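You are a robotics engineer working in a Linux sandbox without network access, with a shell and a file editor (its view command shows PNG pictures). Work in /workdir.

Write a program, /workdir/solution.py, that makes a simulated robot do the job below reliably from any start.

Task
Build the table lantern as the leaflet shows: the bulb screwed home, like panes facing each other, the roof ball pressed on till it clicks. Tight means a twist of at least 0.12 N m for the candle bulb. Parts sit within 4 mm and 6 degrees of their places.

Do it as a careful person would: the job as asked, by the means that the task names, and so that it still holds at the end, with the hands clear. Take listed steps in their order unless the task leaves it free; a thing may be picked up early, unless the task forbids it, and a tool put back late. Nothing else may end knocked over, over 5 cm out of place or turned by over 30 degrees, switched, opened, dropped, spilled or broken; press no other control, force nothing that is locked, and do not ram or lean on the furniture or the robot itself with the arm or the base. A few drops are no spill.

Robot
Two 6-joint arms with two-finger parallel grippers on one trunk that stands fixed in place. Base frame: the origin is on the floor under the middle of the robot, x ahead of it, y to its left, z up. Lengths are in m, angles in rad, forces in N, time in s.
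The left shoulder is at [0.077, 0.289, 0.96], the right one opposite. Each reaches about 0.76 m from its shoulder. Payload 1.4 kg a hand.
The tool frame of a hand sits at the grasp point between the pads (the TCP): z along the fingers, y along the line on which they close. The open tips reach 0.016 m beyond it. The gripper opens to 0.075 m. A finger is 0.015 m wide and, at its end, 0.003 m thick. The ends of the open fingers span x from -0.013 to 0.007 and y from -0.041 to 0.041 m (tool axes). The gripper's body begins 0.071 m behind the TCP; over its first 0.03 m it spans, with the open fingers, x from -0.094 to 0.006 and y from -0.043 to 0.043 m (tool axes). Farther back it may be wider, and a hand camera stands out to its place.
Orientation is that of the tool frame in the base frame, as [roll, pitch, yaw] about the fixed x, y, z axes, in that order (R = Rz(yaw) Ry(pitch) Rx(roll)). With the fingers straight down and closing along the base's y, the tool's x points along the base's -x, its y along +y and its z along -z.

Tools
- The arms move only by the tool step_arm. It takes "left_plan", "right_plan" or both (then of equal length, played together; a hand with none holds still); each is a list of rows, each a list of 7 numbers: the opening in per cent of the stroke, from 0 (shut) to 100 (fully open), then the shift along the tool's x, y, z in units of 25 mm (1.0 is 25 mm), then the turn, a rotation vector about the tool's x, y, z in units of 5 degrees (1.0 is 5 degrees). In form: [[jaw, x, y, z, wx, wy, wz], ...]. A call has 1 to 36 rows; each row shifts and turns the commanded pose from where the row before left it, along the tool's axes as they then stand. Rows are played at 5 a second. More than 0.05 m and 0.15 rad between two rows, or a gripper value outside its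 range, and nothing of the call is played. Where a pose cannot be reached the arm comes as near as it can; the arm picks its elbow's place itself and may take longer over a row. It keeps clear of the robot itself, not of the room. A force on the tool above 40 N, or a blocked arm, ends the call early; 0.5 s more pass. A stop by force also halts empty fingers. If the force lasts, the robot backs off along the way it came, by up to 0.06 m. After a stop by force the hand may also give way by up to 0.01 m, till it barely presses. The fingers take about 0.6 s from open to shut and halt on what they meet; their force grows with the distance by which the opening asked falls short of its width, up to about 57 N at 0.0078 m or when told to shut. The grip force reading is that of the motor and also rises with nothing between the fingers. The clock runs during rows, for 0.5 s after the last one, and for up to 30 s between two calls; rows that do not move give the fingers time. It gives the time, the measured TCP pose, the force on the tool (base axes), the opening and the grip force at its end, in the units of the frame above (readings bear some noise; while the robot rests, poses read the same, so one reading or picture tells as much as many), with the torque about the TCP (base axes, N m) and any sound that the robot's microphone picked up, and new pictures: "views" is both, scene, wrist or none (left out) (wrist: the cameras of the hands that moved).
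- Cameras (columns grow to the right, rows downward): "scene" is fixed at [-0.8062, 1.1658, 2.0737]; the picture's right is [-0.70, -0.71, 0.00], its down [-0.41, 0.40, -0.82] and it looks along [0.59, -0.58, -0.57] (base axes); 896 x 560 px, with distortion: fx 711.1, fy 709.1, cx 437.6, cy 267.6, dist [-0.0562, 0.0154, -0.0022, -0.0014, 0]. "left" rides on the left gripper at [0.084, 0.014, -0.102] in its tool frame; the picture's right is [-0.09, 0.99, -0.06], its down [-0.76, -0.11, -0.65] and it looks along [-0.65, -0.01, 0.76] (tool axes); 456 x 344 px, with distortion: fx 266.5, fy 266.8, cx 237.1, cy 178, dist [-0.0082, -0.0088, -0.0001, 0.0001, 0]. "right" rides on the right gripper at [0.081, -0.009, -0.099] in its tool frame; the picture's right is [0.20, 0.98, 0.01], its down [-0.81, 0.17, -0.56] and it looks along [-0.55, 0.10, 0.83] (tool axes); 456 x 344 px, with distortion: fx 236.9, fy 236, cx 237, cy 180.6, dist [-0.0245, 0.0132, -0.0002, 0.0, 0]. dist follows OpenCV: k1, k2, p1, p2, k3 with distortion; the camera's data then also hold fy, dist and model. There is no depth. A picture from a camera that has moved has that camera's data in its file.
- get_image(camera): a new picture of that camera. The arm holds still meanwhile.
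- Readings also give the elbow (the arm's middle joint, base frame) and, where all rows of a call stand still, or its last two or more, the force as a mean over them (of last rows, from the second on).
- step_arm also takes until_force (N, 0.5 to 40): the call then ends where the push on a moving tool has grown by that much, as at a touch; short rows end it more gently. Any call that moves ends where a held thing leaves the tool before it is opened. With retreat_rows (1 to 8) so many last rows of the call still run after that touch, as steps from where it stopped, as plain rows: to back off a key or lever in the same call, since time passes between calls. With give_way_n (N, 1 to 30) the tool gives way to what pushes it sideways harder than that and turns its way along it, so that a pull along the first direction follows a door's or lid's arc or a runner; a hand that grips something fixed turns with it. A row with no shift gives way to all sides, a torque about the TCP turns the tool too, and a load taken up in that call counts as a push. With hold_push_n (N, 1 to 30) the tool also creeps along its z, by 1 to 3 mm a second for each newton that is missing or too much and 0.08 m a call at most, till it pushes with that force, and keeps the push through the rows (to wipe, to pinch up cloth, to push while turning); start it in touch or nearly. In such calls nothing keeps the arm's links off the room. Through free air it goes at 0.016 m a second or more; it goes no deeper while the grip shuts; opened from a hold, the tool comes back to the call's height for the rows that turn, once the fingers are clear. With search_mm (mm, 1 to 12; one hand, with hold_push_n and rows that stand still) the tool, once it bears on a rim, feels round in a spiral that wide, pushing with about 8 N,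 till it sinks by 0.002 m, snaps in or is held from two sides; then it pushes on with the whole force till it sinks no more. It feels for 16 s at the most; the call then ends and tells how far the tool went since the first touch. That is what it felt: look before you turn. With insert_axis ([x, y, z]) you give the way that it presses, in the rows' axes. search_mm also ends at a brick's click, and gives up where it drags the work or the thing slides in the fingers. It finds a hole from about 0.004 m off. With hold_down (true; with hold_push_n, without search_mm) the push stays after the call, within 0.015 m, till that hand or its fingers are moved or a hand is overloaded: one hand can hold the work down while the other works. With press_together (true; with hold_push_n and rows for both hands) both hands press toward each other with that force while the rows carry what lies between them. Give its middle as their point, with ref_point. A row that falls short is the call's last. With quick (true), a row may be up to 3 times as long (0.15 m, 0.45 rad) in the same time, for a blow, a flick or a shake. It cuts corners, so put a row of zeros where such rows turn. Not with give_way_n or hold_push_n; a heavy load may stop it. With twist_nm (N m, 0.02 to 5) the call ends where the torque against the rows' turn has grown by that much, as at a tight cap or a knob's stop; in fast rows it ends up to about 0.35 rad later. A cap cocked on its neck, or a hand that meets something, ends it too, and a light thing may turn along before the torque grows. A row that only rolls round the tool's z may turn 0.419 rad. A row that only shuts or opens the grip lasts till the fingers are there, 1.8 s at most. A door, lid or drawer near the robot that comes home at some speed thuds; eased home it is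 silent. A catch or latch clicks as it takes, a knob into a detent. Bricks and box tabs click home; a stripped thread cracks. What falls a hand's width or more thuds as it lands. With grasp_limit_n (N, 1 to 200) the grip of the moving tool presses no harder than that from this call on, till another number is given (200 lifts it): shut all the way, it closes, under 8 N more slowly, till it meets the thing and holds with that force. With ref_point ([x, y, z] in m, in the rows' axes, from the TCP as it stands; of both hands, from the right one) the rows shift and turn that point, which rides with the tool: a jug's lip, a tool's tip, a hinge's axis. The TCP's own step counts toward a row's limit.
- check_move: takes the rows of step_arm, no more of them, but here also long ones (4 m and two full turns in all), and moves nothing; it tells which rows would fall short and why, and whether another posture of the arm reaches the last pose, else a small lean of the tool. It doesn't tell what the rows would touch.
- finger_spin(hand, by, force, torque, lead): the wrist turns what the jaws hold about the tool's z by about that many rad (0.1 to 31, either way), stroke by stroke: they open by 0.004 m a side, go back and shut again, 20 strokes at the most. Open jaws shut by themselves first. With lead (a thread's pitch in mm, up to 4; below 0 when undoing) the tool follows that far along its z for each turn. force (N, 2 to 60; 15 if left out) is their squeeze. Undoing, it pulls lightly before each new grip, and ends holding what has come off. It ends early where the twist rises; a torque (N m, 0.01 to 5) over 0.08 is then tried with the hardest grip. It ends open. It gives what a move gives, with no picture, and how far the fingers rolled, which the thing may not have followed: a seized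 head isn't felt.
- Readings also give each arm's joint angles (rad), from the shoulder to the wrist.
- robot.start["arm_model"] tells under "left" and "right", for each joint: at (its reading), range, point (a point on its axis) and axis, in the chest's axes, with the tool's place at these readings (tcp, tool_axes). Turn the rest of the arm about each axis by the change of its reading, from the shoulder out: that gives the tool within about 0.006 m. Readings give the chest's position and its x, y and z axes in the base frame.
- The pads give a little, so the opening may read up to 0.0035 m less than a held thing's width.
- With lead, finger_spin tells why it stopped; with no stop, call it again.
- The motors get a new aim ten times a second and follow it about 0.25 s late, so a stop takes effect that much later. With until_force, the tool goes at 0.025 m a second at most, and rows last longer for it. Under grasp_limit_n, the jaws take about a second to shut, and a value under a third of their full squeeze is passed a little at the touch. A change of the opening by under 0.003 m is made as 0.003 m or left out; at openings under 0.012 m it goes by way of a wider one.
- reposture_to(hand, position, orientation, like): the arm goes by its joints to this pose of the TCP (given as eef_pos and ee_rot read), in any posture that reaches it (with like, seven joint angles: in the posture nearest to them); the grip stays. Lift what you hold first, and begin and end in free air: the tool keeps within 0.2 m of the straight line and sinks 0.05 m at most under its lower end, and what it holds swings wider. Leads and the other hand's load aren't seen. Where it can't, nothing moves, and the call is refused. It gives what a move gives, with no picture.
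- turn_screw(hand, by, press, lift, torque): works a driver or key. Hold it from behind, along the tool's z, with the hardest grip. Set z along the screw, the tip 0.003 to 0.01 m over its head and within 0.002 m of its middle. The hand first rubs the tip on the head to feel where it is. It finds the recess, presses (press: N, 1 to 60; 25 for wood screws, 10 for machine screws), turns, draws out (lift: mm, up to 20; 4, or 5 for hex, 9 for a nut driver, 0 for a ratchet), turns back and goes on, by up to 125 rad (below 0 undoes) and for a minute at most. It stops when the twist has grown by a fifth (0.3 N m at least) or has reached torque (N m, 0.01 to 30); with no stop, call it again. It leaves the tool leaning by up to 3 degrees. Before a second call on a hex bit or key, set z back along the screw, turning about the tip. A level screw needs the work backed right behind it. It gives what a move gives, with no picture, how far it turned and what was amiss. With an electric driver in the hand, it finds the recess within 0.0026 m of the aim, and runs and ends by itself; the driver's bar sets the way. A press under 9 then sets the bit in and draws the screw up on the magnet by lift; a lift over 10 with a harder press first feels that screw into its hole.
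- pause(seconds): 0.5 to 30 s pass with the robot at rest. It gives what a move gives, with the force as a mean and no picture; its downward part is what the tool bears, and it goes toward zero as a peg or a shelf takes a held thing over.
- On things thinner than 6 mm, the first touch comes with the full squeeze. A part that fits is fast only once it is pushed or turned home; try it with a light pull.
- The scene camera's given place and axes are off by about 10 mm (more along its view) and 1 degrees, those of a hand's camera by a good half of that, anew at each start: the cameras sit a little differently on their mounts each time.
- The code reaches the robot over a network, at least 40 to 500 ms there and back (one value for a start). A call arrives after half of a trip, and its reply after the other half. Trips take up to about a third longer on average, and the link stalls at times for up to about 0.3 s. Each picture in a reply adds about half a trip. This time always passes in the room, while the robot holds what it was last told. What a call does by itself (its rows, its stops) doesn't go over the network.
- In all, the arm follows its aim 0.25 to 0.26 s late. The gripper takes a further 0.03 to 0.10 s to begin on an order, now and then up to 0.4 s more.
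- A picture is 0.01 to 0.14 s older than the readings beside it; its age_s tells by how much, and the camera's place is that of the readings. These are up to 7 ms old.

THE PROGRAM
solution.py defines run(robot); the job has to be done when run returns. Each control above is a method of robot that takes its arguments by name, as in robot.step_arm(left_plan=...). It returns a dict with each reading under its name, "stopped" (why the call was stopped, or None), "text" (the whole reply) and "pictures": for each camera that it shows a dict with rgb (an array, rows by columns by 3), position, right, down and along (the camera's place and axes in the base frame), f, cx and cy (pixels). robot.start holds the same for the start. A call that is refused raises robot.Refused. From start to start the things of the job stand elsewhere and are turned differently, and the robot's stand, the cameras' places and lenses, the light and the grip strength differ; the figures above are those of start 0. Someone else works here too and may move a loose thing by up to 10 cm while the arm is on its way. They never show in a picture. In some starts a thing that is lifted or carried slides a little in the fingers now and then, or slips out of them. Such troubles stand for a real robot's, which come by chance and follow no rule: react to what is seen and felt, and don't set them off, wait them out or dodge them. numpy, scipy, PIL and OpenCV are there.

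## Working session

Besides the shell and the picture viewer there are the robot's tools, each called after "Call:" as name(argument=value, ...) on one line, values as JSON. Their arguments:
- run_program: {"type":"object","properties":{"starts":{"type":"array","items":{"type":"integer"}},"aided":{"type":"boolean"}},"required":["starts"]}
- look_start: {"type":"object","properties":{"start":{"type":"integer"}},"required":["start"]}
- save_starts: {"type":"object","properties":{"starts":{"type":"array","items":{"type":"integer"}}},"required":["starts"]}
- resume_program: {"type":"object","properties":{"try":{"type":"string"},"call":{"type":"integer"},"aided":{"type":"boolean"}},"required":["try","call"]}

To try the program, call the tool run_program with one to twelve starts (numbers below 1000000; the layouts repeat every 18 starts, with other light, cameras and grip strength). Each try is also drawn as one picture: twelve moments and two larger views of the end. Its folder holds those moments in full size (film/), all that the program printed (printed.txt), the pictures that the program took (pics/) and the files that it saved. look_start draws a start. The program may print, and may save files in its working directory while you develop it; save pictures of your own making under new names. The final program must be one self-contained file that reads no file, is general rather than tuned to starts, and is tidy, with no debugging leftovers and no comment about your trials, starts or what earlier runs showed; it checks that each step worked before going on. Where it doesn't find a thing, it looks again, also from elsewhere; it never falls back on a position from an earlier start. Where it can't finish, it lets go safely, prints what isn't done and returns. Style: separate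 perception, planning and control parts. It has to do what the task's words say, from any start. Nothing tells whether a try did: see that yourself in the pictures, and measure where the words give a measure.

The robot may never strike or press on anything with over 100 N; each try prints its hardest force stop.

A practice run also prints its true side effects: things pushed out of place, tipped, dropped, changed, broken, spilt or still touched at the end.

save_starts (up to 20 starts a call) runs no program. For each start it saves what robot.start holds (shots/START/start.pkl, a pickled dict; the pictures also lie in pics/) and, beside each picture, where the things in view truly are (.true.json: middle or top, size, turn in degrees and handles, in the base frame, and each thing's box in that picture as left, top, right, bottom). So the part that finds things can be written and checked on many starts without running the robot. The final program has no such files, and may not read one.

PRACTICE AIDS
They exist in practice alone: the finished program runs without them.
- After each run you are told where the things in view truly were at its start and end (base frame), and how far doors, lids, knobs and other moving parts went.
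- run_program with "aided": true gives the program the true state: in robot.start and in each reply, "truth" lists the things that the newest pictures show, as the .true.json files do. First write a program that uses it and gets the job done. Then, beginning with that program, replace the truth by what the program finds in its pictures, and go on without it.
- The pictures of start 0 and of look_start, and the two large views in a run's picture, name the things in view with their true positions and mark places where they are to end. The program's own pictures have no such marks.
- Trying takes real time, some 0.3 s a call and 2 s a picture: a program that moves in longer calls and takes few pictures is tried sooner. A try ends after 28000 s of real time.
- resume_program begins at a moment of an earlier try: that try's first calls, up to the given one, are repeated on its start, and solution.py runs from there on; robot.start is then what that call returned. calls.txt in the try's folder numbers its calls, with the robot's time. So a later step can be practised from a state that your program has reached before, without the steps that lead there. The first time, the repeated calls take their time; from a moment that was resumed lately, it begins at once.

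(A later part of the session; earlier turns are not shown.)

```bash
cd /workdir && cat src/25_search.py
```

```text
def level_grain(light, _):
    return edge_grain(light)


def upright_grain(light, outward):
    """How clearly edges run straight away from the camera, as upright ones do when laid flat."""
    return (edge_grain(light) * doubled(unit(outward) * (1, -1))).sum(2, keepdims=True)


def brass_and_grain(light, _):
    """How much a small patch gleams and is yellower than its surroundings, and the edge grain."""
    def opened(image, radius):
        return cv2.morphologyEx(image, cv2.MORPH_OPEN, disc(radius))

    yellow, bright = np.log(light[..., :2].min(2) / light[..., 2]), np.log(light.sum(2))
    gleam = np.minimum(cv2.dilate(bright - opened(bright, 3), disc(3)), 1)
    return np.dstack([gleam * np.clip(opened(yellow, 1) - opened(yellow, 6), 0, 0.4), edge_grain(light)])


def disc(radius):
    return cv2.getStructuringElement(cv2.MORPH_ELLIPSE, (2 * radius + 1,) * 2)


def correlate(image, template):
    padded = np.pad(image, [(len(template) // 2,) * 2] * 2 + [(0, 0)])
    return cv2.matchTemplate(padded, template.astype(np.float32), cv2.TM_CCORR)


class Search:
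    """Finds things on the table in a set of pictures, by what they look like from above."""

    CELL, ORIGIN, SHAPE = 3 * MM, np.array([0.06, -0.69]), (248, 420)

    def __init__(self, world, pictures):
        self.world, self.pictures = world, pictures
        self.spots = np.dstack(np.indices(self.SHAPE)) * self.CELL + self.ORIGIN

    def each(self, pictures=None):
        """The pictures, with the arms set back to where they were for each."""
        now = self.world.readings
        for picture in self.pictures if pictures is None else pictures:
            self.world.take_readings(picture.readings)
            yield picture
        self.world.take_readings(now)

    def plane(self, level):
        return np.dstack([self.spots, self.world.table_height(*self.spots.T).T + level])

    def from_above(self, levels, feature, ignore=(), masks=None):
        """The mean of a feature over the pictures, each laid flat at levels above the table."""
        total, count = 0, 0.7 * len(levels)
        planes = [self.plane(level) for level in levels]
        for picture in self.each():
            view = self.world.view_of(picture)
            for points in planes:
                coarse = points[2::4, 2::4]
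                seen = self.world.visible(picture, coarse.reshape(-1, 3), ignore)
                seen = seen.reshape(coarse.shape[:2]) & (unit(view[:3, 3] - coarse)[..., 2] > 0.35)
                seen = np.kron(seen, np.ones((4, 4), np.float32))[..., None]
                pixels = picture.project(apply(invert(view), points).astype(np.float32))
                if masks:
                    seen *= sample(masks[picture], pixels)[..., None]
                total = total + seen * feature(sample(picture.light, pixels), self.spots - view[:2, 3])
                count = count + seen
        return (total / count).astype(np.float32)

    def unexplained(self, picture):
        """A mask that leaves out the edges of the things whose places are known."""
        mask, marks = np.ones(picture.size[::-1], np.float32), self.world.marks(picture, self.world.placed())
        columns, rows = np.round(self.world.predict(picture, marks)[0]).astype(int).T
        mask[rows, columns] = 0
        return cv2.erode(mask, disc(3))

    def cues(self, body, rest):
        """Pairs of a map and of template rows (point, direction) for level and for upright edges."""
        world, family, rows = self.world, self.world.family(body), []
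        for part in family:
            pose = rest @ invert(world.pose(body)) @ world.pose(part)
            points, steps, weights = part.shape.outline(to_local(pose, (8, 8, 100)) / world.scale)
            if part is not body and part.kind == "pane":    # its lean in the rack is not known yet
                points = points + np.outer(points[:, 2] * np.sin(np.arange(len(points))), (0, 0.09, 0))
            edges = np.c_[apply(pose, points * world.scale), unit(steps) @ pose[:3, :3].T]
            rows.append(edges[weights > 0.5])
        rows = np.concatenate(rows)
        upright = rows[abs(rows[:, 5]) > 0.9]
        cues, levels = [], np.round(rows[:, 2] / (8 * MM))
        for level in np.unique(levels):
            layer = rows[(levels == level) & (abs(rows[:, 5]) < 0.4)]
            if len(layer) > min(24, len(rows) / 4) + 0.2 * len(upright):
                cues.append((self.from_above([layer[:, 2].mean()], level_grain, family), layer))
        if len(upright) > 0.4 * len(rows):
            heights = np.quantile(upright[:, 2], (0.3, 0.5, 0.7, 0.9))
            cues.append((self.from_above(heights, upright_grain, family), upright))
        return cues

    def peaks(self, scores, count, least):
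        cells = np.argwhere((scores >= cv2.dilate(scores, disc(5))) & (scores > least))
        return sorted(map(tuple, cells), key=lambda cell: -scores[cell])[:count]

    def ball_places(self, ball):
        """Poses of the ball, lying or standing, at the roundest brass spot among the kit."""
        maps = self.from_above([BALL_RADIUS * self.world.scale], brass_and_grain, [ball])
        near, wide = (cv2.GaussianBlur(maps[..., 0], (0, 0), blur) for blur in (2, 7))
        offsets = np.dstack(np.indices((15, 15))) - 7
        ring = doubled(unit(offsets)[..., ::-1]) * np.exp(-(norm(offsets, axis=2, keepdims=True) - 4) ** 2 / 2)
        roundness = correlate(maps[..., 1:], ring / 60)
        scores = np.maximum(near - 0.8 * wide, 0) * roundness
        scores /= 1 + (norm(self.spots - self.world.ground.mean(0), axis=2) / 0.45) ** 6
        rests = np.r_[turn("z", np.arange(18) * 20 * DEG) @ LYING_BALL, [np.eye(4)]]
        return [pose for cell in self.peaks(scores, 1, 0.02)
                for pose in shift(*self.spots[cell]) @ self.world.metric(rests)]

    def places(self, body, rest=np.eye(4), sizes=(1,), count=4):
        """The likeliest poses of a body that lies as in rest, but for its place and yaw."""
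        rest = self.world.metric(rest)
        cues = self.cues(body, rest)
        reach = int(max(norm(rows[:, :2], axis=1).max() for _, rows in cues) * 1.1 / self.CELL) + 2
        best, yaws = np.zeros(self.SHAPE), np.zeros(self.SHAPE)
        for size, yaw in itertools.product(sizes, np.arange(0, period_of(body.kind), 2.5 / reach)):
            score, swing = 1, turn("z", yaw)[:2, :2].T
            for grain, rows in cues:
                template = np.zeros((2 * reach + 1, 2 * reach + 1, grain.shape[2]), np.float32)
                cells = np.round(rows[:, :2] @ swing * size / self.CELL).astype(int) + reach
                np.add.at(template, tuple(cells.T),
                          doubled(rows[:, 3:5] @ swing * (1, -1)) if grain.shape[2] == 2 else 1)
                score *= np.maximum(correlate(grain, template / len(rows)), 0.02)
            yaws[score > best] = yaw
            best = np.maximum(best, score)
        return [shift(*self.spots[cell]) @ turn("z", yaws[cell]) @ rest
                for cell in self.peaks(best, count, 0.3 * best.max())]

    def leaning_places(self, body, rest, count=6):
        """The likeliest poses of a fallen part that lies much as in rest, but leans on other things."""
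        world, step, rest = self.world, 6 * MM, self.world.metric(rest)
        masks = {picture: self.unexplained(picture) for picture in self.each()}
        volume = np.array([self.from_above([level * step], level_grain, [body], masks) for level in range(14)])
        i, j = np.clip((world.pose(body)[:2, 3] - self.ORIGIN) // self.CELL, 0, self.SHAPE).astype(int)
        volume = np.pad(volume, [(0, 0), (120, 120), (120, 120), (0, 0)])[:, i:i + 240, j:j + 240]
        windows = sliding_window_view(np.moveaxis(volume, 3, 1).copy(), (160, 160), (2, 3))
        points, steps, weights = body.shape.outline(to_local(rest, (8, 8, 100)) / world.scale)
        rows = np.c_[points * world.scale, unit(steps)][(weights > 0.5) & (abs(unit(steps) @ rest[2, :3]) < 0.4)]
        rows, corners = rows[::len(rows) // 60 + 1], np.concatenate(body.shape.corners) * world.scale
        length, width, _ = abs(apply(rest, corners)).max(0)
        yaw, pitch, roll, rise = grid(np.arange(0, period_of(body.kind), step / np.hypot(length, width)),
                                      np.arange(-4, 5) * step / length, np.arange(-4, 5) * step / width, [0, 2, 4])
        poses = turn("z", yaw) @ turn("y", pitch) @ turn("x", roll) @ rest
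        poses[:, 2, 3] += rise * step - apply(poses, corners)[..., 2].min(1)
        poses = poses[np.hypot(pitch, roll) < 0.42 - 0.06 * rise]
        best, which = np.zeros((160, 160), np.float32), np.zeros((160, 160), int)
        for number, pose in enumerate(poses):
            x, y, z = np.round(apply(pose, rows[:, :3]) / (self.CELL, self.CELL, step)).astype(int).T
            wanted = np.float32(doubled(unit(rows[:, 3:] @ pose[:2, :3].T) * (1, -1)) / len(rows))
            score = np.tensordot(wanted, windows[np.minimum(z, 13), :, x + 40, y + 40])
            which[score > best] = number
            best = np.maximum(best, score)
        return [shift(*self.ORIGIN + (np.add(cell, (i, j)) - 80) * self.CELL) @ poses[which[cell]]
                for cell in self.peaks(best, count, 0.5 * best.max())]

    def fit(self, bodies, most=None, least=0.5):
        """Fits bodies to the pictures, beginning with those that show most of them."""
        world = self.world
        amounts = {picture: sum(len(mark.points) for mark in world.marks(picture, bodies))
                   / norm((world.view_of(picture) - world.pose(bodies[0]))[:3, 3])
                   for picture in self.each()}
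        order = sorted(filter(amounts.get, self.pictures), key=amounts.get, reverse=True)[:most]
        return pooled([match for picture in self.each(order)
                       for match in world.try_fit(picture, bodies, least).values()])

    def choose(self, body, poses, deviations, least=0.6, most=4):
        """Puts a body in the one of these poses that the pictures bear out best, if any is."""
        before = best = self.world.snapshot()
        evidence = 0
        for pose in poses:
            self.world.put(body, body.parent, pose, deviations)
            panes = self.lean_panes(body) if body.kind == "pane rack" else []
            match = self.fit(telling(self.world, body) + panes, most, 0.7 * least)
            if match.share > least and (match.share - 0.75 * least) * match.amount > evidence:
                best, evidence = self.world.snapshot(), (match.share - 0.75 * least) * match.amount
            self.world.restore(before)
        self.world.restore(best)
        return evidence

    def lean_panes(self, rack):
        """Finds against which side of its slot each pane in the rack leans."""
        panes = self.world.all("pane", rack)
        for pane in panes:
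            upright = PANE_SLOTS[abs(PANE_SLOTS - pane.local)[:, 0, 3].argmin()]
            self.choose(pane, upright @ turn("x", np.array([-3, 3]) * DEG), IN_SLOT["pane"] / 3, 0.3, 3)
        return panes

    def tint(self, body, pose):
        """The logs of red and of blue over green where a body's surface would be in this pose."""
        surface, colours = body.shape.surface(12), [np.ones((1, 3))]
        surface = apply(pose, surface[::len(surface) // 80 + 1] * self.world.scale)
        for picture in self.each():
            points = surface[self.world.visible(picture, surface, [body])]
            if len(points):
                colours.append(picture.colours(apply(invert(self.world.view_of(picture)), points)))
        red, green, blue = np.log(np.concatenate(colours).T + 3)
        return np.median([red - green, blue - green], 1)


def note_grooves(world, picture, post):
    """Adds what a picture shows of dark stripes on a post's faces to the evidence for its grooves."""
    z, y = grid(np.linspace(25, 130, 22), np.arange(-8, 9))
    view = world.view_of(picture)
    for face, pose in enumerate(world.pose(post) @ QUARTER_TURNS):
        eye = to_local(pose, view[:3, 3]) - (0, 0, 0.08)
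        facing = unit(eye[:2])[0]
        pixels_wide = min(0.02 * picture.focal[0] * facing / norm(eye), 20)
        if pixels_wide > 5:
            points = apply(pose, np.c_[0 * y + POST_HALF, y, z] * world.scale)
            seen = world.visible(picture, points[y % 8 == 0]).reshape(22, -1).all(1)
            shades = np.log(picture.colours(apply(invert(view), points)).mean(1) + 5).reshape(22, -1)[seen]
            if len(shades) >= 5:
                shade = np.median(shades - shades.mean(1, keepdims=True), 0)
                darkness = max(min(shade[:i - 2].max(), shade[i + 3:].max()) - shade[i] for i in range(5, 12))
                post.grooves[face] += (pixels_wide - 5) * np.clip(darkness - 0.2, -0.12 * (facing > 0.5), 0.5)


def groove_certainty(post):
    """For both pairs of opposite faces, how clear it is which of the two has the groove."""
    return abs(post.grooves[:2] - post.grooves[2:])


def turn_to_grooves(world, post):
    """Turns a post's model so that its grooves are where they were seen; tells whether it had to."""
    post.shape = SHAPES["post"]
    turns = int(np.argmax(np.roll(post.grooves, 2) + np.roll(post.grooves, 1)))
    if turns:
        post.grooves = np.roll(post.grooves, -turns)
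        world.put(post, post.parent, post.local @ QUARTER_TURNS[turns], IN_SLOT["post"])
    return bool(turns)


ON_TABLE = spread(4, 0, 0, 2)
ROLLING = spread(2.5, 0.2, 0, 10)
IN_SLOT = {"post": spread(0.4, 0.3, 0.3, 1), "bulb": spread(1, 0.5, 4, 0),
           "pane": spread(0.7, 0.3, 3, 0.5) * (1, 1, 1, 0.03, 1, 1)}
RESTS = {"post": [shift(z=POST_HALF) @ turn("y", QUARTER) @ shift(z=-POST_LENGTH / 2)],
         "pane": [shift(z=1.5) @ turn("x", QUARTER) @ shift(z=-PANE_HEIGHT / 2)],
         "frame": shift(z=[0, PLINTH_TOP]),
         "bulb": [shift(z=16) @ turn("y", 76 * DEG) @ shift(z=-42)]}


def lay_out_kit(world):
    """Adds all things of the kit to the estimate, without places."""
    things = {kind: world.add(kind, world.table, np.eye(4), ON_TABLE)
              for kind in ("frame", "plinth", "roof", "post rack", "pane rack", "ball")}
    for body in things.values():
        body.lost = True
    for post, pane in zip(POST_SLOTS, PANE_SLOTS):
        world.add("post", things["post rack"], post, IN_SLOT["post"]).shape = SHAPES["plain post"]
        world.add("pane", things["pane rack"], pane, IN_SLOT["pane"])


def find_anchor(search):
    """Finds a first part in a single picture and aligns all other pictures by it."""
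    world = search.world
    for picture, kind in itertools.product(search.pictures, ("frame", "plinth")):
        single, body, before = Search(world, [picture]), world.one(kind), world.snapshot()
        poses = single.places(body, sizes=(0.91, 1, 1.09), count=1)
        if single.choose(body, poses, spread(30, 0, 0, 3), 0.75) > 30:
            search.fit([body], least=0.75)
            if search.fit([body], least=0.65).share > 0.7:
                return True
        world.restore(before)
    return False


def refit(search):
    """Fits all that has been found together, with a fresh prior."""
    search.world.reset_spreads(lambda body: IN_SLOT.get(body.kind, spread(8, 0, 0, 1)))
    search.fit([body for body in search.world.placed() if body.in_kit and body.kind not in ROUND_KINDS])


def find_large_things(search):
    """Finds the parts that lie on the table and the two racks; tells whether all are there."""
    world = search.world
    things = [body for body in world.bodies if body.parent is world.table and body.kind != "ball"]
    for _ in range(2 * find_anchor(search)):
        if all([locate(search, body) for body in things if body.lost]):
            return True
        refit(search)
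    return False


def refine_kit(search):
    """Makes out what stands in the racks."""
    world = search.world
    world.add("bulb", world.one("post rack"), BULB_SLOT, IN_SLOT["bulb"])
    search.lean_panes(world.one("pane rack"))
    refit(search)
    search.fit(world.all("bulb"), 4, 0.3)
    for post in world.all("post"):
        for picture in search.each():
            note_grooves(world, picture, post)
    for body in world.placed():
        if body.in_kit:
            body.tint = search.tint(body, world.pose(body))
        if body.parent is world.table:
            world.note_ground(body)
    for rank, pane in enumerate(sorted(world.all("pane"), key=lambda pane: pane.tint[0])):
        pane.colour = "green" if rank < 2 else "amber"


def locate(search, body):
    """Finds a thing anew, where it was thought to be or anywhere on the table."""
    world = search.world
    if body.parent is not world.table:
        if search.choose(body, [body.local], spread(2, 2, 3, 3) if body.depth else 3 * ON_TABLE, least_share(body)):
            return True
        world.hand_over(body, world.table)
        body.depth, body.seated, body.fast = 0, False, False
    if body.kind == "ball":
        return bool(search.choose(body, search.ball_places(body), ROLLING, 0.3, 6))
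    poses = [pose for rest in RESTS.get(body.kind, [np.eye(4)]) for pose in search.places(body, rest)]
    if body.kind == "pane rack":        # the panes' lean leaves its place along the row in doubt
        poses = [pose @ shift(x * MM) for pose in poses[:2] for x in range(-8, 9, 4)]
        return bool(search.choose(body, poses, spread(1.5, 0, 0, 1.5), least_share(body)))
    return bool(search.choose(body, poses, ON_TABLE, least_share(body) + 0.1))


def telling(world, body):
    """A thing and those parts in it whose edges show clearly whether it is in its place."""
    return [part for part in riders(world, body) if part is body or part.kind not in ("pane",) + ROUND_KINDS]


def riders(world, body):
    """A thing and the parts that are known to sit in it."""
    return [body] + [part for part in world.family(body)
                     if part is not body and not part.lost and world.mover(part) is world.mover(body)]


def verdict(world, body, matches):
    return pooled([matches[part] for part in telling(world, body) if part in matches])


def least_share(body):
    """How much of its edges a thing has to show if it is where it is thought to be."""
    return {"pane": 0.35, "bulb": 0.4}.get(body.kind, 0.48)


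def track(world, picture, body):
    """Fits a thing and what it bears; if the edges aren't there, it allows for ever more motion."""
    if world.holder(body):
        motion, good, telling_amount = sliding(body), 0.88, 10
    else:
        motion = ON_TABLE if world.lies_loose(body) else spread(1, 1, 1, 1)
        good, telling_amount = least_share(body) + 0.2, 20
    before, best, kept = world.snapshot(), Match(-1, 0), None
    for allowance in (0, 1, 3.5):
        world.loosen(body, motion * allowance)
        match = verdict(world, body, world.fit(picture, riders(world, body)))
        if match.share > best.share + 0.04 + (0.3 + 0.1 * allowance) / np.sqrt(match.amount + 1):
            best, kept = match, world.snapshot()
        world.restore(before)
        if best.share > good or best.amount < telling_amount:
            break
    if best.share > least_share(body) and best.amount > 6:
        world.restore(kept)
        body.lost = False
    return best


def sliding(body):
    """How a part may shift between the pads."""
    swivel = 3 if body.kind in ROUND_KINDS else 0.5
    return np.array([1.5 * MM, 0.3 * MM, 1.5 * MM, swivel * DEG, (1 + swivel) * DEG, swivel * DEG])


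def missing(body, match):
    return match.amount > (8 if body.kind == "ball" else 30) and match.share < least_share(body)


def observe(world, picture, focus=()):
    """Takes a picture into the estimate and marks as lost what it shows to be gone."""
    things = [body for body in world.placed() if world.lies_loose(body) and body not in focus]
    scenery = [part for thing in things for part in riders(world, thing)
               if part.kind not in ROUND_KINDS and not set(part.chain()) & set(focus)]
    matches = world.try_fit(picture, scenery)
    for thing in things:
        match = verdict(world, thing, matches)
        if thing.parent in focus or match.amount > 50 and missing(thing, match):
            match = track(world, picture, thing)
            thing.lost = match.amount > 50 and match.share < 0.75 * least_share(thing)
    for body in focus:
        matches[body] = track(world, picture, body)
    for post in world.all("post"):
        if post in matches and matches[post].share > least_share(post):
            note_grooves(world, picture, post)
    return matches
```

```bash
cd /workdir && cat src/40_control.py src/45_handling.py
```

```text
# ==================================================================================================
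# Control
# ==================================================================================================

class Drive:
    """Moves the arms. Aims lead the wanted joint angles by the lag that friction and loads cause."""

    LAG = np.array([3, 8, 5, 3, 4, 4]) * 1e-3
    STIFFNESS = np.array([80, 80, 80, 12, 10, 10])
    PARKED = np.array([-0.35, 0, 1.6, 1.25, 1.57, 0])

    def __init__(self, robot, world):
        self.robot, self.world, self.reply = robot, world, robot.start
        self.aims = {side: arm.joints for side, arm in world.arms.items()}
        self.jaws = {side: arm.width for side, arm in world.arms.items()}
        self.drift = {side: np.zeros(6) for side in SIDES}
        self.loads = {side: 0.0 for side in SIDES}
        self.clicked = False

    def take(self, reply):
        self.reply = reply
        self.clicked |= bool(re.search("heard:.*(click|snap)", reply["text"]))
        self.world.take_readings({side: arm.read(reply) for side, arm in self.world.arms.items()})

    def picture(self, side):
        return Picture(side, self.robot.get_image(camera=side)["pictures"][side], self.world.readings)

    def tool(self, side):
        return self.world.pose(self.world.arms[side].hand)

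    def posture(self, side, pose):
        arm = self.world.arms[side]
        return arm.kinematics.inverse(pose @ invert(arm.hand.local))

    def reaches(self, side, pose):
        return self.world.arms[side].room(self.posture(side, pose)) > -0.02

    def bias(self, side, joints, push=0.0):
        """How far the aim has to lie beyond a posture to bear the load and to push down."""
        kinematics = self.world.arms[side].kinematics
        levers = kinematics.jacobian(joints, kinematics.forward(joints)[:3, 3])[2]
        return self.drift[side] + levers * (self.loads[side] - push) / self.STIFFNESS

    def lead(self, side):
        joints = self.world.arms[side].joints
        return self.aims[side] - self.bias(side, joints) - joints

    def send(self, side, aims, first_jaws=None, **options):
        """Plays joint aims as rows, the first half with first_jaws; tells whether all were played."""
        arm = self.world.arms[side]
        if not np.isfinite(aims).all():
            raise Setback("the %s arm is at the end of its reach" % side)
        aims = np.clip(aims, arm.kinematics.low + 0.005, arm.kinematics.high - 0.005)
        jaws = np.full(len(aims), self.jaws[side], float)
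        if first_jaws is not None:
            jaws[:len(aims) // 2] = first_jaws
        for chunk in np.array_split(np.arange(len(aims)), (len(aims) - 1) // 36 + 1):
            poses = arm.kinematics.forward(np.r_[[self.aims[side]], aims[chunk]])
            steps = np.array([to_vector(step) for step in invert(poses[:-1]) @ poses[1:]])
            rows = np.c_[np.clip(100 * jaws[chunk] / STROKE, 0, 100), steps / spread(25, 25, 5, 5)].tolist()
            self.take(self.robot.step_arm(**{side + "_plan": rows}, **options))
            self.aims[side] = aims[chunk[-1]]
            if self.reply["stopped"] or "out of reach" in self.reply["text"]:
                self.aims[side], self.drift[side] = arm.joints, np.zeros(6)
                return False
        return True

    def follow(self, side, way, **options):
        """Moves through true joint angles, one row each."""
        arm = self.world.arms[side]
        last, lead, aims = arm.joints, self.lead(side), []
        for reading in map(arm.reading_for, way):
            move = reading - last
            wanted = np.sign(move) * self.LAG
            rate = np.where((wanted - lead) * move > 0, self.LAG / 0.8e-3, 0.5)
            lead = lead + np.clip(wanted - lead, -rate * abs(move), rate * abs(move))
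            aims.append(reading + lead + self.bias(side, reading))
            last = reading
        aims[:0] = np.linspace(self.aims[side], aims[0], 5 if len(aims) < 3 else 3)[1:-1]
        return self.send(side, np.array(aims + aims[-1:]), **options)

    def glide(self, side, goal, speed=0.06, **options):
        """Moves the tool in a straight line."""
        way = self.posture(side, straight(self.tool(side), goal, speed / 5, 0.08))
        if not self.reaches(side, goal) or not np.isfinite(way).all():
            raise Setback("the %s arm is at the end of its reach" % side)
        return self.follow(side, way, **options)

    def settle(self, side, goal, tolerance):
        """Glides to a pose, again and again till the tool is near enough."""
        for _ in range(4):
            if distance(self.tool(side), goal) > tolerance and self.reaches(side, goal):
                self.glide(side, goal)

    def travel(self, side, goal, opening=SHUT):
        """Moves the tool to a pose by a free way; empty jaws take on the opening meanwhile."""
        arm, space = self.world.arms[side], Space(self.world, side, opening=opening)
        waypoints = np.array(space.route(arm.true_joints(), self.posture(side, goal)))
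        way = []
        for start, end in zip(waypoints, waypoints[1:]):
            count = int(max(joint_distance(start, end) / 0.018, abs(end - start).max() / 0.06)) + 3
            while True:
                shares = (1 - np.cos(np.linspace(0, np.pi, count))) / 4 + np.linspace(0, 0.5, count)
                leg = start + np.outer(shares, end - start)
                poses = arm.kinematics.forward(leg)
                steps = np.array([to_vector(step) for step in invert(poses[:-1]) @ poses[1:]])
                if (norm(steps.reshape(-1, 2, 3), axis=2) < (0.033, 0.11)).all():
                    break
                count += 2
            way += list(leg[1:])
        narrower = self.jaws[side]
        if not self.world.held_by(side):
            narrower, self.jaws[side] = min(narrower, opening), opening
        if not self.follow(side, way, first_jaws=narrower):
            raise Setback("the %s arm was stopped on its way: %s" % (side, self.reply["stopped"]))
        self.note_drift(side)

    def note_drift(self, side):
        """In free air, a lag beyond what friction explains comes from a load or from a stray aim."""
        lead = self.lead(side)
        self.drift[side] = self.drift[side] + lead - np.clip(lead, -1.8 * self.LAG, 1.8 * self.LAG)

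    def hoist(self, side, goal):
        """Lifts the tool to a pose, allowing for more weight as long as it stays below."""
        for _ in range(4):
            self.glide(side, goal, 0.04)
            short = (goal - self.tool(side))[2, 3]
            if short < 4 * MM:
                return
            self.loads[side] += min(150 * short, 1.5)

    def park(self, side):
        """Gets an arm out of the other's way, unless it bears something heavy."""
        arm = self.world.arms[side]
        if joint_distance(arm.true_joints(), self.PARKED) > 0.04 and self.loads[side] < 7:
            self.travel(side, arm.kinematics.forward(self.PARKED))

    def push(self, side, force):
        """Pushes straight down from where the tool is; with no force, the arm relaxes there."""
        joints = self.world.arms[side].joints
        for share in (1, 0) if force else (0,):
            aim = joints + self.bias(side, joints, share * force)
            ramp = np.linspace(self.aims[side], aim, int(joint_distance(self.aims[side], aim) / 0.008) + 4)
            if not self.send(side, np.r_[ramp[1:], [aim] * (1 + 2 * share)]):
                break

    def bear(self, side, load):
        """Takes up a weight, or gives it up."""
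        self.loads[side] = load
        self.push(side, 0)

    def set_jaws(self, side, width, force=200):
        self.jaws[side] = width
        self.send(side, np.array([self.aims[side]] * 3), grasp_limit_n=force)
        return self.world.arms[side].width


class Lookout:
    """Carries the hand cameras to where they see what is needed."""

    # For the left hand, mirrored for the right: x, y, z, heading and tilt in degrees.
    OVERVIEWS = [(0.28, 0.12, 1.03, -40, 10), (0.30, 0.02, 0.98, 10, 0), (0.28, 0.2, 1.03, -20, 10),
                 (0.22, 0.36, 0.99, -20, 10), (0.40, 0.3, 1.0, -70, 0), (0.40, 0.34, 1.03, -100, -35)]
    FURTHER_VIEWS = [(0.3, 0.14, 0.99, -25, 0), (0.4, 0.07, 0.98, -50, 10), (0.47, 0.12, 0.98, -10, 22),
                     (0.44, 0.22, 0.97, -85, 0), (0.42, 0.3, 0.99, 0, 8)]

    def __init__(self, drive):
        self.drive, self.world = drive, drive.world

    def look(self, side, *focus):
        """Takes a picture into the estimate; tells which of the things in focus aren't there."""
        self.picture = self.drive.picture(side)
        matches = observe(self.world, self.picture, focus)
        return [body for body in focus if missing(body, matches[body])]

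    def sweep(self, views):
        """Pictures of the bench from above, by both hands in turn."""
        series = []
        for side, sign in zip(SIDES, (1, -1)):
            arm = self.world.arms[side]
            self.drive.park(other_side(side))
            for number, (x, y, z, heading, tilt) in enumerate(views):
                view = shift(x, sign * y, z) @ attitude(sign * heading * DEG, tilt * DEG)
                view = eased(arm, view, view, 12 * DEG)
                if Space(self.world, side).clearance(self.drive.posture(side, view)[None]) > 0.01:
                    self.drive.travel(side, view)
                    self.look(side)
                    series.append((number, side, self.picture))
            self.drive.park(side)
        return [picture for _, _, picture in sorted(series)]

    def aim(self, side, points, elevation, near, unlike=(), sinking=0.0):
        """Brings a camera to bear on some points; tells whether that was possible."""
        view = plan_view(self.world, side, points, elevation, unlike, near, sinking)
        if view is not None:
            self.drive.travel(side, view)
        return view is not None

    def eye(self, side):
        return self.world.pose(self.world.arms[side].camera)[:3, 3]

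    def free_sides(self, body):
        """The empty hands, beginning with the one nearer to a thing."""
        order = np.argsort(arm_distances(self.world, self.world.pose(body)))
        return [SIDES[i] for i in order if not self.world.held_by(SIDES[i])]

    def close_ups(self, body, radius, near):
        """Pictures from several sides of the table around where a thing was last seen."""
        x, y, _ = self.world.pose(body)[:3, 3]
        ring = (shift(x, y, self.world.table_height(x, y) + 0.01) @ ALL_ROUND[::3] @ shift(radius))[:, :3, 3]
        pictures, eyes = [], []
        for side in self.free_sides(body):
            if len(pictures) < 3:
                self.drive.park(other_side(side))
                for elevation in (55, 55, 85)[len(pictures):]:
                    if self.aim(side, ring, elevation * DEG, near, eyes):
                        self.look(side)
                        pictures.append(self.picture)
                        eyes.append(self.eye(side))
        return pictures

    def examine(self, ball):
        """Sees from close by which way the ball points."""
        for _ in range(2):
            ball.lost = True
            search = Search(self.world, self.close_ups(ball, 0.015, 0.17))
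            if search.pictures and search.choose(ball, search.ball_places(ball), ROLLING, 0.56):
                return
            self.find(ball)
        raise Setback("it is not clear which way the ball points")

    def find(self, body):
        """Looks for a thing: close by at first, then all over the bench."""
        body.lost, pictures = True, []
        for views in (None, self.OVERVIEWS, self.FURTHER_VIEWS):
            pictures += self.sweep(views) if views else self.close_ups(body, 0.08, 0.28)
            if pictures and locate(Search(self.world, pictures), body):
                return self.world.note_ground(body)
        raise Setback("the %s was not found" % body.kind)

    def survey(self):
        """Finds the kit on the bench."""
        search = Search(self.world, [])
        for views in (self.OVERVIEWS, self.FURTHER_VIEWS):
            search.pictures[:0] = self.sweep(views)
            blank = self.world.snapshot()
            for picture in search.each(search.pictures[:4]):
                self.world.try_fit(picture, self.world.arms[picture.side].fingers)
            if find_large_things(search):
                refine_kit(search)
                if locate(search, self.world.one("ball")):
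                    self.world.note_ground(self.world.one("ball"))
                return
            self.world.restore(blank)
        raise Setback("not all of the kit was found")

    def inspect(self, post):
        """Looks at a post from more sides till it is clear which faces have its grooves."""
        world, eyes = self.world, []
        faces = apply(QUARTER_TURNS, [(POST_HALF, 0, z) for z in (60, 90, 120)]) * world.scale
        for side in np.repeat(self.free_sides(post), 2):
            certainty, pose = groove_certainty(post), world.pose(post)
            if certainty.min() > 2 or world.holder(post):
                break
            self.drive.park(other_side(side))
            known_side = apply(pose, np.eye(3))[certainty.argmax()]
            points = apply(pose, np.concatenate(faces[certainty.argmin()::2]))
            if self.aim(side, points, 25 * DEG, 0.17, [known_side] * 2 + eyes[-1:]):
                self.look(side)
                eyes.append(self.eye(side))
        turn_to_grooves(world, post)


class Handling:
    """Takes parts up, carries them and sets them in their seats."""

    PRESS = 30              # N
    TWIST = 0.2             # N m, safely above what counts as tight
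    PLAY = {"bulb": (5, 9), "ball": (5, 9), "pane": (6, 5)}     # mm and degrees, in the seat
    WEIGHTS = {"plinth": 9.0, "frame": 1.0, "roof": 1.0}        # N at the nominal size

    def __init__(self, lookout):
        self.lookout, self.drive, self.world = lookout, lookout.drive, lookout.world

    def reach_around(self, body, side, grasp):
        """Brings the open fingers around a part, making sure on the way that it is still there."""
        world, drive, arm = self.world, self.drive, self.world.arms[side]

        def aim():
            return pose_to_grasp(world, body) @ grasp.pose @ grasp.skew

        def entry():
            """The aim, centred on the part even if that leans."""
            return pose_to_grasp(world, body, grasp.pose) @ grasp.pose @ grasp.skew

        drive.park(other_side(side))
        planned = entry()
        drive.travel(side, standoff(arm, planned, grasp.depth), grasp.width + JAW_GAP)
        gone = self.lookout.look(side, body)
        if gone or body not in world.placed() or distance(entry(), planned) > 0.014:
            body.lost = bool(gone)
            raise Setback("the %s is no longer where it was" % body.kind)
        drive.settle(side, standoff(arm, entry(), grasp.depth), 3.5 * MM)
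        clear = drive.tool(side)
        try:
            drive.glide(side, entry())
            self.lookout.look(side, body)
            if distance(drive.tool(side), entry()) > 0.012 + grasp.depth / 4:
                raise Setback("the fingers do not get around the %s" % body.kind)
            drive.settle(side, shift(z=-2 * MM * (body.kind == "ball")) @ aim(), 1.3 * MM)
        except Setback:
            drive.glide(side, clear)
            self.unsettle(body)
            raise

    def back_off(self, side, width, depth):
        self.drive.set_jaws(side, width + 0.012)
        self.drive.glide(side, standoff(self.world.arms[side], self.drive.tool(side), depth))

    def grip(self, body, side, grasp):
        self.reach_around(body, side, grasp)
        width = self.drive.set_jaws(side, 0, 15 if body.kind == "bulb" else 200)
        if not max(grasp.width - 5 * MM, 0.6 * MM) < width < grasp.width + 2.5 * MM:
            self.back_off(side, max(width, grasp.width), grasp.depth)
            body.lost = True
            raise Setback("the jaws shut to %.1f mm on the %s" % (width / MM, body.kind))

    def pick(self, body, side, grasp):
        world, drive, arm = self.world, self.drive, self.world.arms[side]
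        self.grip(body, side, grasp)
        offset = to_vector(invert(drive.tool(side)) @ pose_to_grasp(world, body) @ grasp.pose @ grasp.skew)
        body.origin, body.grasp = Seat(body.parent, body.local, body.depth, 0), grasp._replace(width=arm.width)
        world.put(body, arm.hand, from_vector(offset * (1, 0, 1, 0, 1, 0)) @ invert(grasp.pose), sliding(body))
        drive.bear(side, sum(self.WEIGHTS.get(part.kind, 0.2) for part in world.family(body)) * (world.scale / MM) ** 3)
        lift = shift(z=body.depth * world.scale + LIFT)
        drive.hoist(side, eased(arm, lift @ drive.tool(side), lift @ world.pose(body), SLOT_PLAY))
        self.unsettle(body.origin.parent)
        self.check_hold(body)

    def unsettle(self, body):
        """After a touch, the thing that a body stands in may have shifted on the table."""
        for thing in body.chain():
            if self.world.lies_loose(thing):
                self.world.loosen(thing, spread(1.5, 0, 0, 1))

    def feel_hold(self, body):
        """Makes sure by the jaws' opening that a part is still between them."""
        side = self.world.holder(body)
        if self.world.arms[side].width < 0.45 * body.grasp.width:
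            self.drive.bear(side, 0)
            self.world.hand_over(body, self.world.table)
            if distance_across(self.world.pose(body), self.world.pose_on(*body.origin[:2])) < 0.02:
                self.world.put(body, *body.origin[:2], np.zeros(6))
            body.lost = True
            raise Setback("the %s slipped out of the fingers" % body.kind)

    def check_hold(self, body):
        """Sees how a part now lies in the fingers."""
        self.feel_hold(body)
        self.world.loosen(body, sliding(body) / 2)
        self.lookout.look(self.world.holder(body), body)

    def place(self, body, seat, whim):
        """Carries a held part to a seat and lowers it all the way in."""
        world, drive, side = self.world, self.drive, self.world.holder(body)
        mouth, eyes = seat.depth * world.scale, [side]

        def part_at(height):
            return shift(*height * world.pose(seat.parent)[:3, 2]) @ world.pose_on(seat.parent, seat.local)

        def move_to(height, speed=0.04):
            drive.glide(side, part_at(height) @ invert(body.local), speed)
            self.feel_hold(body)

        def is_below(height):
            return (world.pose(body) - part_at(height))[2, 3] < 0

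        def sink_to(height, tolerance, speed):
            for beyond in (4 * MM, 9 * MM):
                if not is_below(height + tolerance):
                    move_to(height - beyond, speed)
            return is_below(height + tolerance)

        drive.park(other_side(side))
        drive.travel(side, part_at(mouth + HOVER) @ invert(body.local))
        self.check_hold(body)
        if not seat.depth:
            drive.settle(side, part_at(HOVER) @ invert(body.local), 6 * MM)
        elif self.watch(other_side(side), body, part_at(mouth), mouth, whim):
            eyes.append(other_side(side))
        matters = seat.parent.chain() if seat.depth else set(world.bodies) - set(world.family(body))
        if any(thing.lost for thing in matters):
            raise Setback("something has been moved where the %s is to go" % body.kind)
        try:
            self.check_grooves(body)
            if seat.depth:
                self.thread(body, lambda height: part_at(mouth + height), eyes)
            self.check_grooves(body)
            if mouth > 0.05:
                entered = sink_to(mouth - 0.022, 6 * MM, 0.04) and self.wiggle(body, part_at(mouth - 0.026))
                if not (entered and sink_to(0.018, 6 * MM, 0.04)):
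                    raise Setback("the %s jams on its way in" % body.kind)
            for cameras in (eyes[:1], eyes):
                sink_to(0, 1.5 * MM, 0.025)
                world.loosen(body, sliding(body) * len(cameras) / 2)
                for eye in cameras:
                    self.lookout.look(eye, body)
                centred = not seat.depth or distance_across(world.pose(body), part_at(0)) < (5 + whim / 2) * MM
                if centred and is_below(harmless_drop(mouth) + whim * MM / 2):
                    return
            raise Setback("the %s does not go all the way down" % body.kind)
        except Setback:
            if world.holder(body):
                drive.hoist(side, part_at(mouth + HOVER) @ invert(body.local))
                world.loosen(body, sliding(body))
            raise
        finally:
            self.unsettle(seat.parent)

    def wiggle(self, pane, pose):
        """Swivels a pane a little, so that an edge that rides on a post's face drops into the groove."""
        side, swings = self.world.holder(pane), 5 * DEG * np.sin(np.linspace(0, 2 * np.pi, 17))
        return self.drive.follow(side, self.drive.posture(side, pose @ turn("z", swings) @ invert(pane.local)))

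    def check_grooves(self, body):
        if body.kind == "post" and turn_to_grooves(self.world, body):
            raise Setback("the post's grooves face another way")

    def watch(self, side, body, mouth, sinking, whim):
        """Has the free hand's camera look at where a part is to go in."""
        points, elevation = {"pane": ([(42, 0, 3), (-42, 0, 3), (0, 0, 20)], 25),
                             "frame": (np.c_[CORNERS * 64, [8] * 4], 10),
                             "roof": (np.c_[CORNERS * 64, [8] * 4], 10),
                             "ball": ([(0, 0, 2), (0, 0, 10)], 15)}.get(body.kind, ([(0, 0, 3), (0, 0, 10)], 30))
        points = np.concatenate(apply(np.array([mouth, self.world.pose(body)]), np.array(points) * self.world.scale))
        if not self.lookout.aim(side, points, (elevation + 10 * np.sin(whim)) * DEG, 0.19 + 0.02 * (whim % 3),
                                [self.lookout.eye(other_side(side))], sinking + HOVER):
            return False
        self.lookout.look(side, body)
        return True

    def thread(self, body, part_at, eyes):
        """Gets a part into the mouth of its seat.

        Friction lets the arm repeat a stroke well only if every joint moves in it, so the stroke has
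        a slight spin. It is first rehearsed in the air, seen by the cameras and corrected; where it
        then lands on the rim, the next one is trimmed by the miss.
        """
        world, drive, side = self.world, self.drive, self.world.holder(body)
        arm, run_up, sink = world.arms[side], HOVER - 6 * MM, 6 * MM
        play = {"bulb": 1.8, "ball": 1.0}.get(body.kind, 0.5) * MM

        def way(spin, heights, offset):
            poses = [offset @ part_at(height) @ from_vector(np.r_[0, 0, 0, spin * height / run_up])
                     for height in heights]
            return np.array([arm.reading_for(joints) for joints in drive.posture(side, poses @ invert(body.local))])

        def liveliness(spin):
            start, end = way(spin, [run_up, 0], shift(z=sink))
            in_range = arm.kinematics.room(start) > 0.01
            return np.nan_to_num(min((abs(end - start) / drive.LAG).min(), 4.5)) - 10 * norm(spin) + 9 * in_range

        def stroke(bottom, offset):
            aims = way(spin, np.arange(run_up, bottom - MM, -2 * MM), offset) + lead
            drive.send(side, np.r_[np.linspace(drive.aims[side], aims[0], 5)[1:], aims, aims[-1:]])
            self.feel_hold(body)

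        spin = max(np.array(grid(*[np.linspace(-0.04, 0.04, 5)] * 3)).T, key=liveliness)
        start, end = way(spin, [run_up, 0], shift())
        lead = np.sign(end - start) * drive.LAG + drive.bias(side, arm.joints)
        trim = np.zeros(2)
        for attempt in range(9):
            aside = play * np.sqrt(max(attempt - 1, 0)) * turn("z", 2.4 * attempt)[:2, 0]
            stroke(0, shift(*aside + trim, sink))
            for eye in eyes:
                self.lookout.look(eye, body)
            lead += (way(spin, [0], shift(*aside + trim, sink))[0] - arm.joints) * max(0.8 / (attempt + 1), 0.3)
            stroke(-sink, shift(*aside + trim))
            *miss, height = (world.pose(body) - part_at(0))[:3, 3]
            if height < -0.55 * sink:
                return
            trim += 0.65 * np.clip(aside - miss, -3 * MM, 3 * MM)
            world.loosen(body, sliding(body) / 3)
            self.unsettle(world.one("plinth"))
        raise Setback("the %s does not go in" % body.kind)

    def release(self, body, seat):
        """Lets go of a part in its seat; tells whether the cameras then see it sit there."""
        world, drive, side = self.world, self.drive, self.world.holder(body)
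        drive.bear(side, 0)
        world.hand_over(body, seat.parent)
        body.depth = seat.depth
        if seat.parent is world.table:
            world.put(body, world.table, shift(*(body.local - seat.local)[:2, 3]) @ seat.local, ON_TABLE / 2)
        else:
            world.loosen(body, spread(1, 1, 1, 1))
        self.back_off(side, body.grasp.width, body.grasp.depth)
        return self.sits(body, seat, [side, other_side(side)] if seat.depth else [side])

    def sits(self, body, seat, eyes):
        body.lost = all([self.lookout.look(eye, body) for eye in eyes])
        error = invert(self.world.pose_on(seat.parent, seat.local)) @ self.world.pose(body)
        gap, lean = self.PLAY.get(body.kind, (3.5, 3)) if seat.depth else (25, 30)
        return not body.lost and norm(error[:3, 3]) < gap * MM and lean_of(error) < lean * DEG

    def abandon(self, body):
        """Lowers a part where it was taken from, till it rests there, and lets go."""
        world, drive, side = self.world, self.drive, self.world.holder(body)
        home = world.pose_on(body.origin.parent, body.origin.local) @ invert(body.local)
        above = shift(z=body.origin.depth * world.scale + LIFT) @ home
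        drive.travel(side, eased(world.arms[side], above, above @ body.local, 2 * SLOT_PLAY))
        drive.glide(side, home, 0.025)
        self.release(body, body.origin)

    def press_home(self, body, whim):
        """Takes hold of a seated part from above and presses it down."""
        plan = plan_press(self.world, body, whim)
        self.grip(body, plan.side, plan.grasp)
        self.drive.push(plan.side, self.PRESS + 2 * min(whim, 3))
        self.back_off(plan.side, plan.grasp.width, plan.grasp.depth)
        self.unsettle(body)
        self.world.loosen(body, spread(1, 2, 1, 1))
        self.lookout.look(plan.side, body)

    def screw_home(self, bulb, whim):
        """Turns the bulb, stroke by stroke, till it twice withstands the twist."""
        world, drive, plinth = self.world, self.drive, bulb.parent
        side, (first, last) = plan_strokes(world, bulb, whim)
        width, stops = 2 * BULB_RADIUS * world.scale, 0

        def grip_at(heading):
            waist = world.pose_on(plinth, shift(z=BULB_TIGHT + BULB_WAIST + 1))[:3, 3]
            return shift(*waist) @ attitude(heading, 0)

        def stroke(start, end):
            """Tells how firmly the bulb resisted: 1 if it stopped the hand, 2 if the plinth turned along."""
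            drive.settle(side, grip_at(start), 2.5 * MM)
            gripped, yaw = drive.set_jaws(side, 0, 13) > 0.8 * width, yaw_of(world.pose(plinth))
            drive.glide(side, grip_at(end), twist_nm=self.TWIST)
            stopped = "torque" in (drive.reply["stopped"] or "")
            drive.set_jaws(side, width + 0.014)
            drive.glide(side, grip_at(first))
            self.unsettle(bulb)
            self.lookout.look(side, plinth)
            return gripped * (2 if wrap(yaw - yaw_of(world.pose(plinth))) > 5 * DEG else stopped)

        grasp = Grasp(invert(pose_to_grasp(world, bulb)) @ grip_at(first), width, BULB_GRIP_DEPTH, 0)
        self.reach_around(bulb, side, grasp)
        for _ in range(int(24 / (first - last))):
            resistance = stroke(first, last)
            stops = stops + resistance if resistance else 0
            if stops >= 2:
                break
        self.back_off(side, width, grasp.depth)
        world.put(bulb, plinth, shift(z=BULB_TIGHT + 1), spread(0.5, 3, 1, 0))
        bulb.lost = bool(self.lookout.look(side, bulb))
        if stops < 2:
            raise Setback("the bulb turns without getting tight")
        if bulb.local[2, 3] > BULB_TIGHT + 3.5:
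            drive.glide(side, grip_at(first))
            drive.glide(side, grip_at(last))
            stroke(last, first)
            self.back_off(side, width, grasp.depth)
            raise Setback("the bulb stuck before it was home and has been turned back")
```

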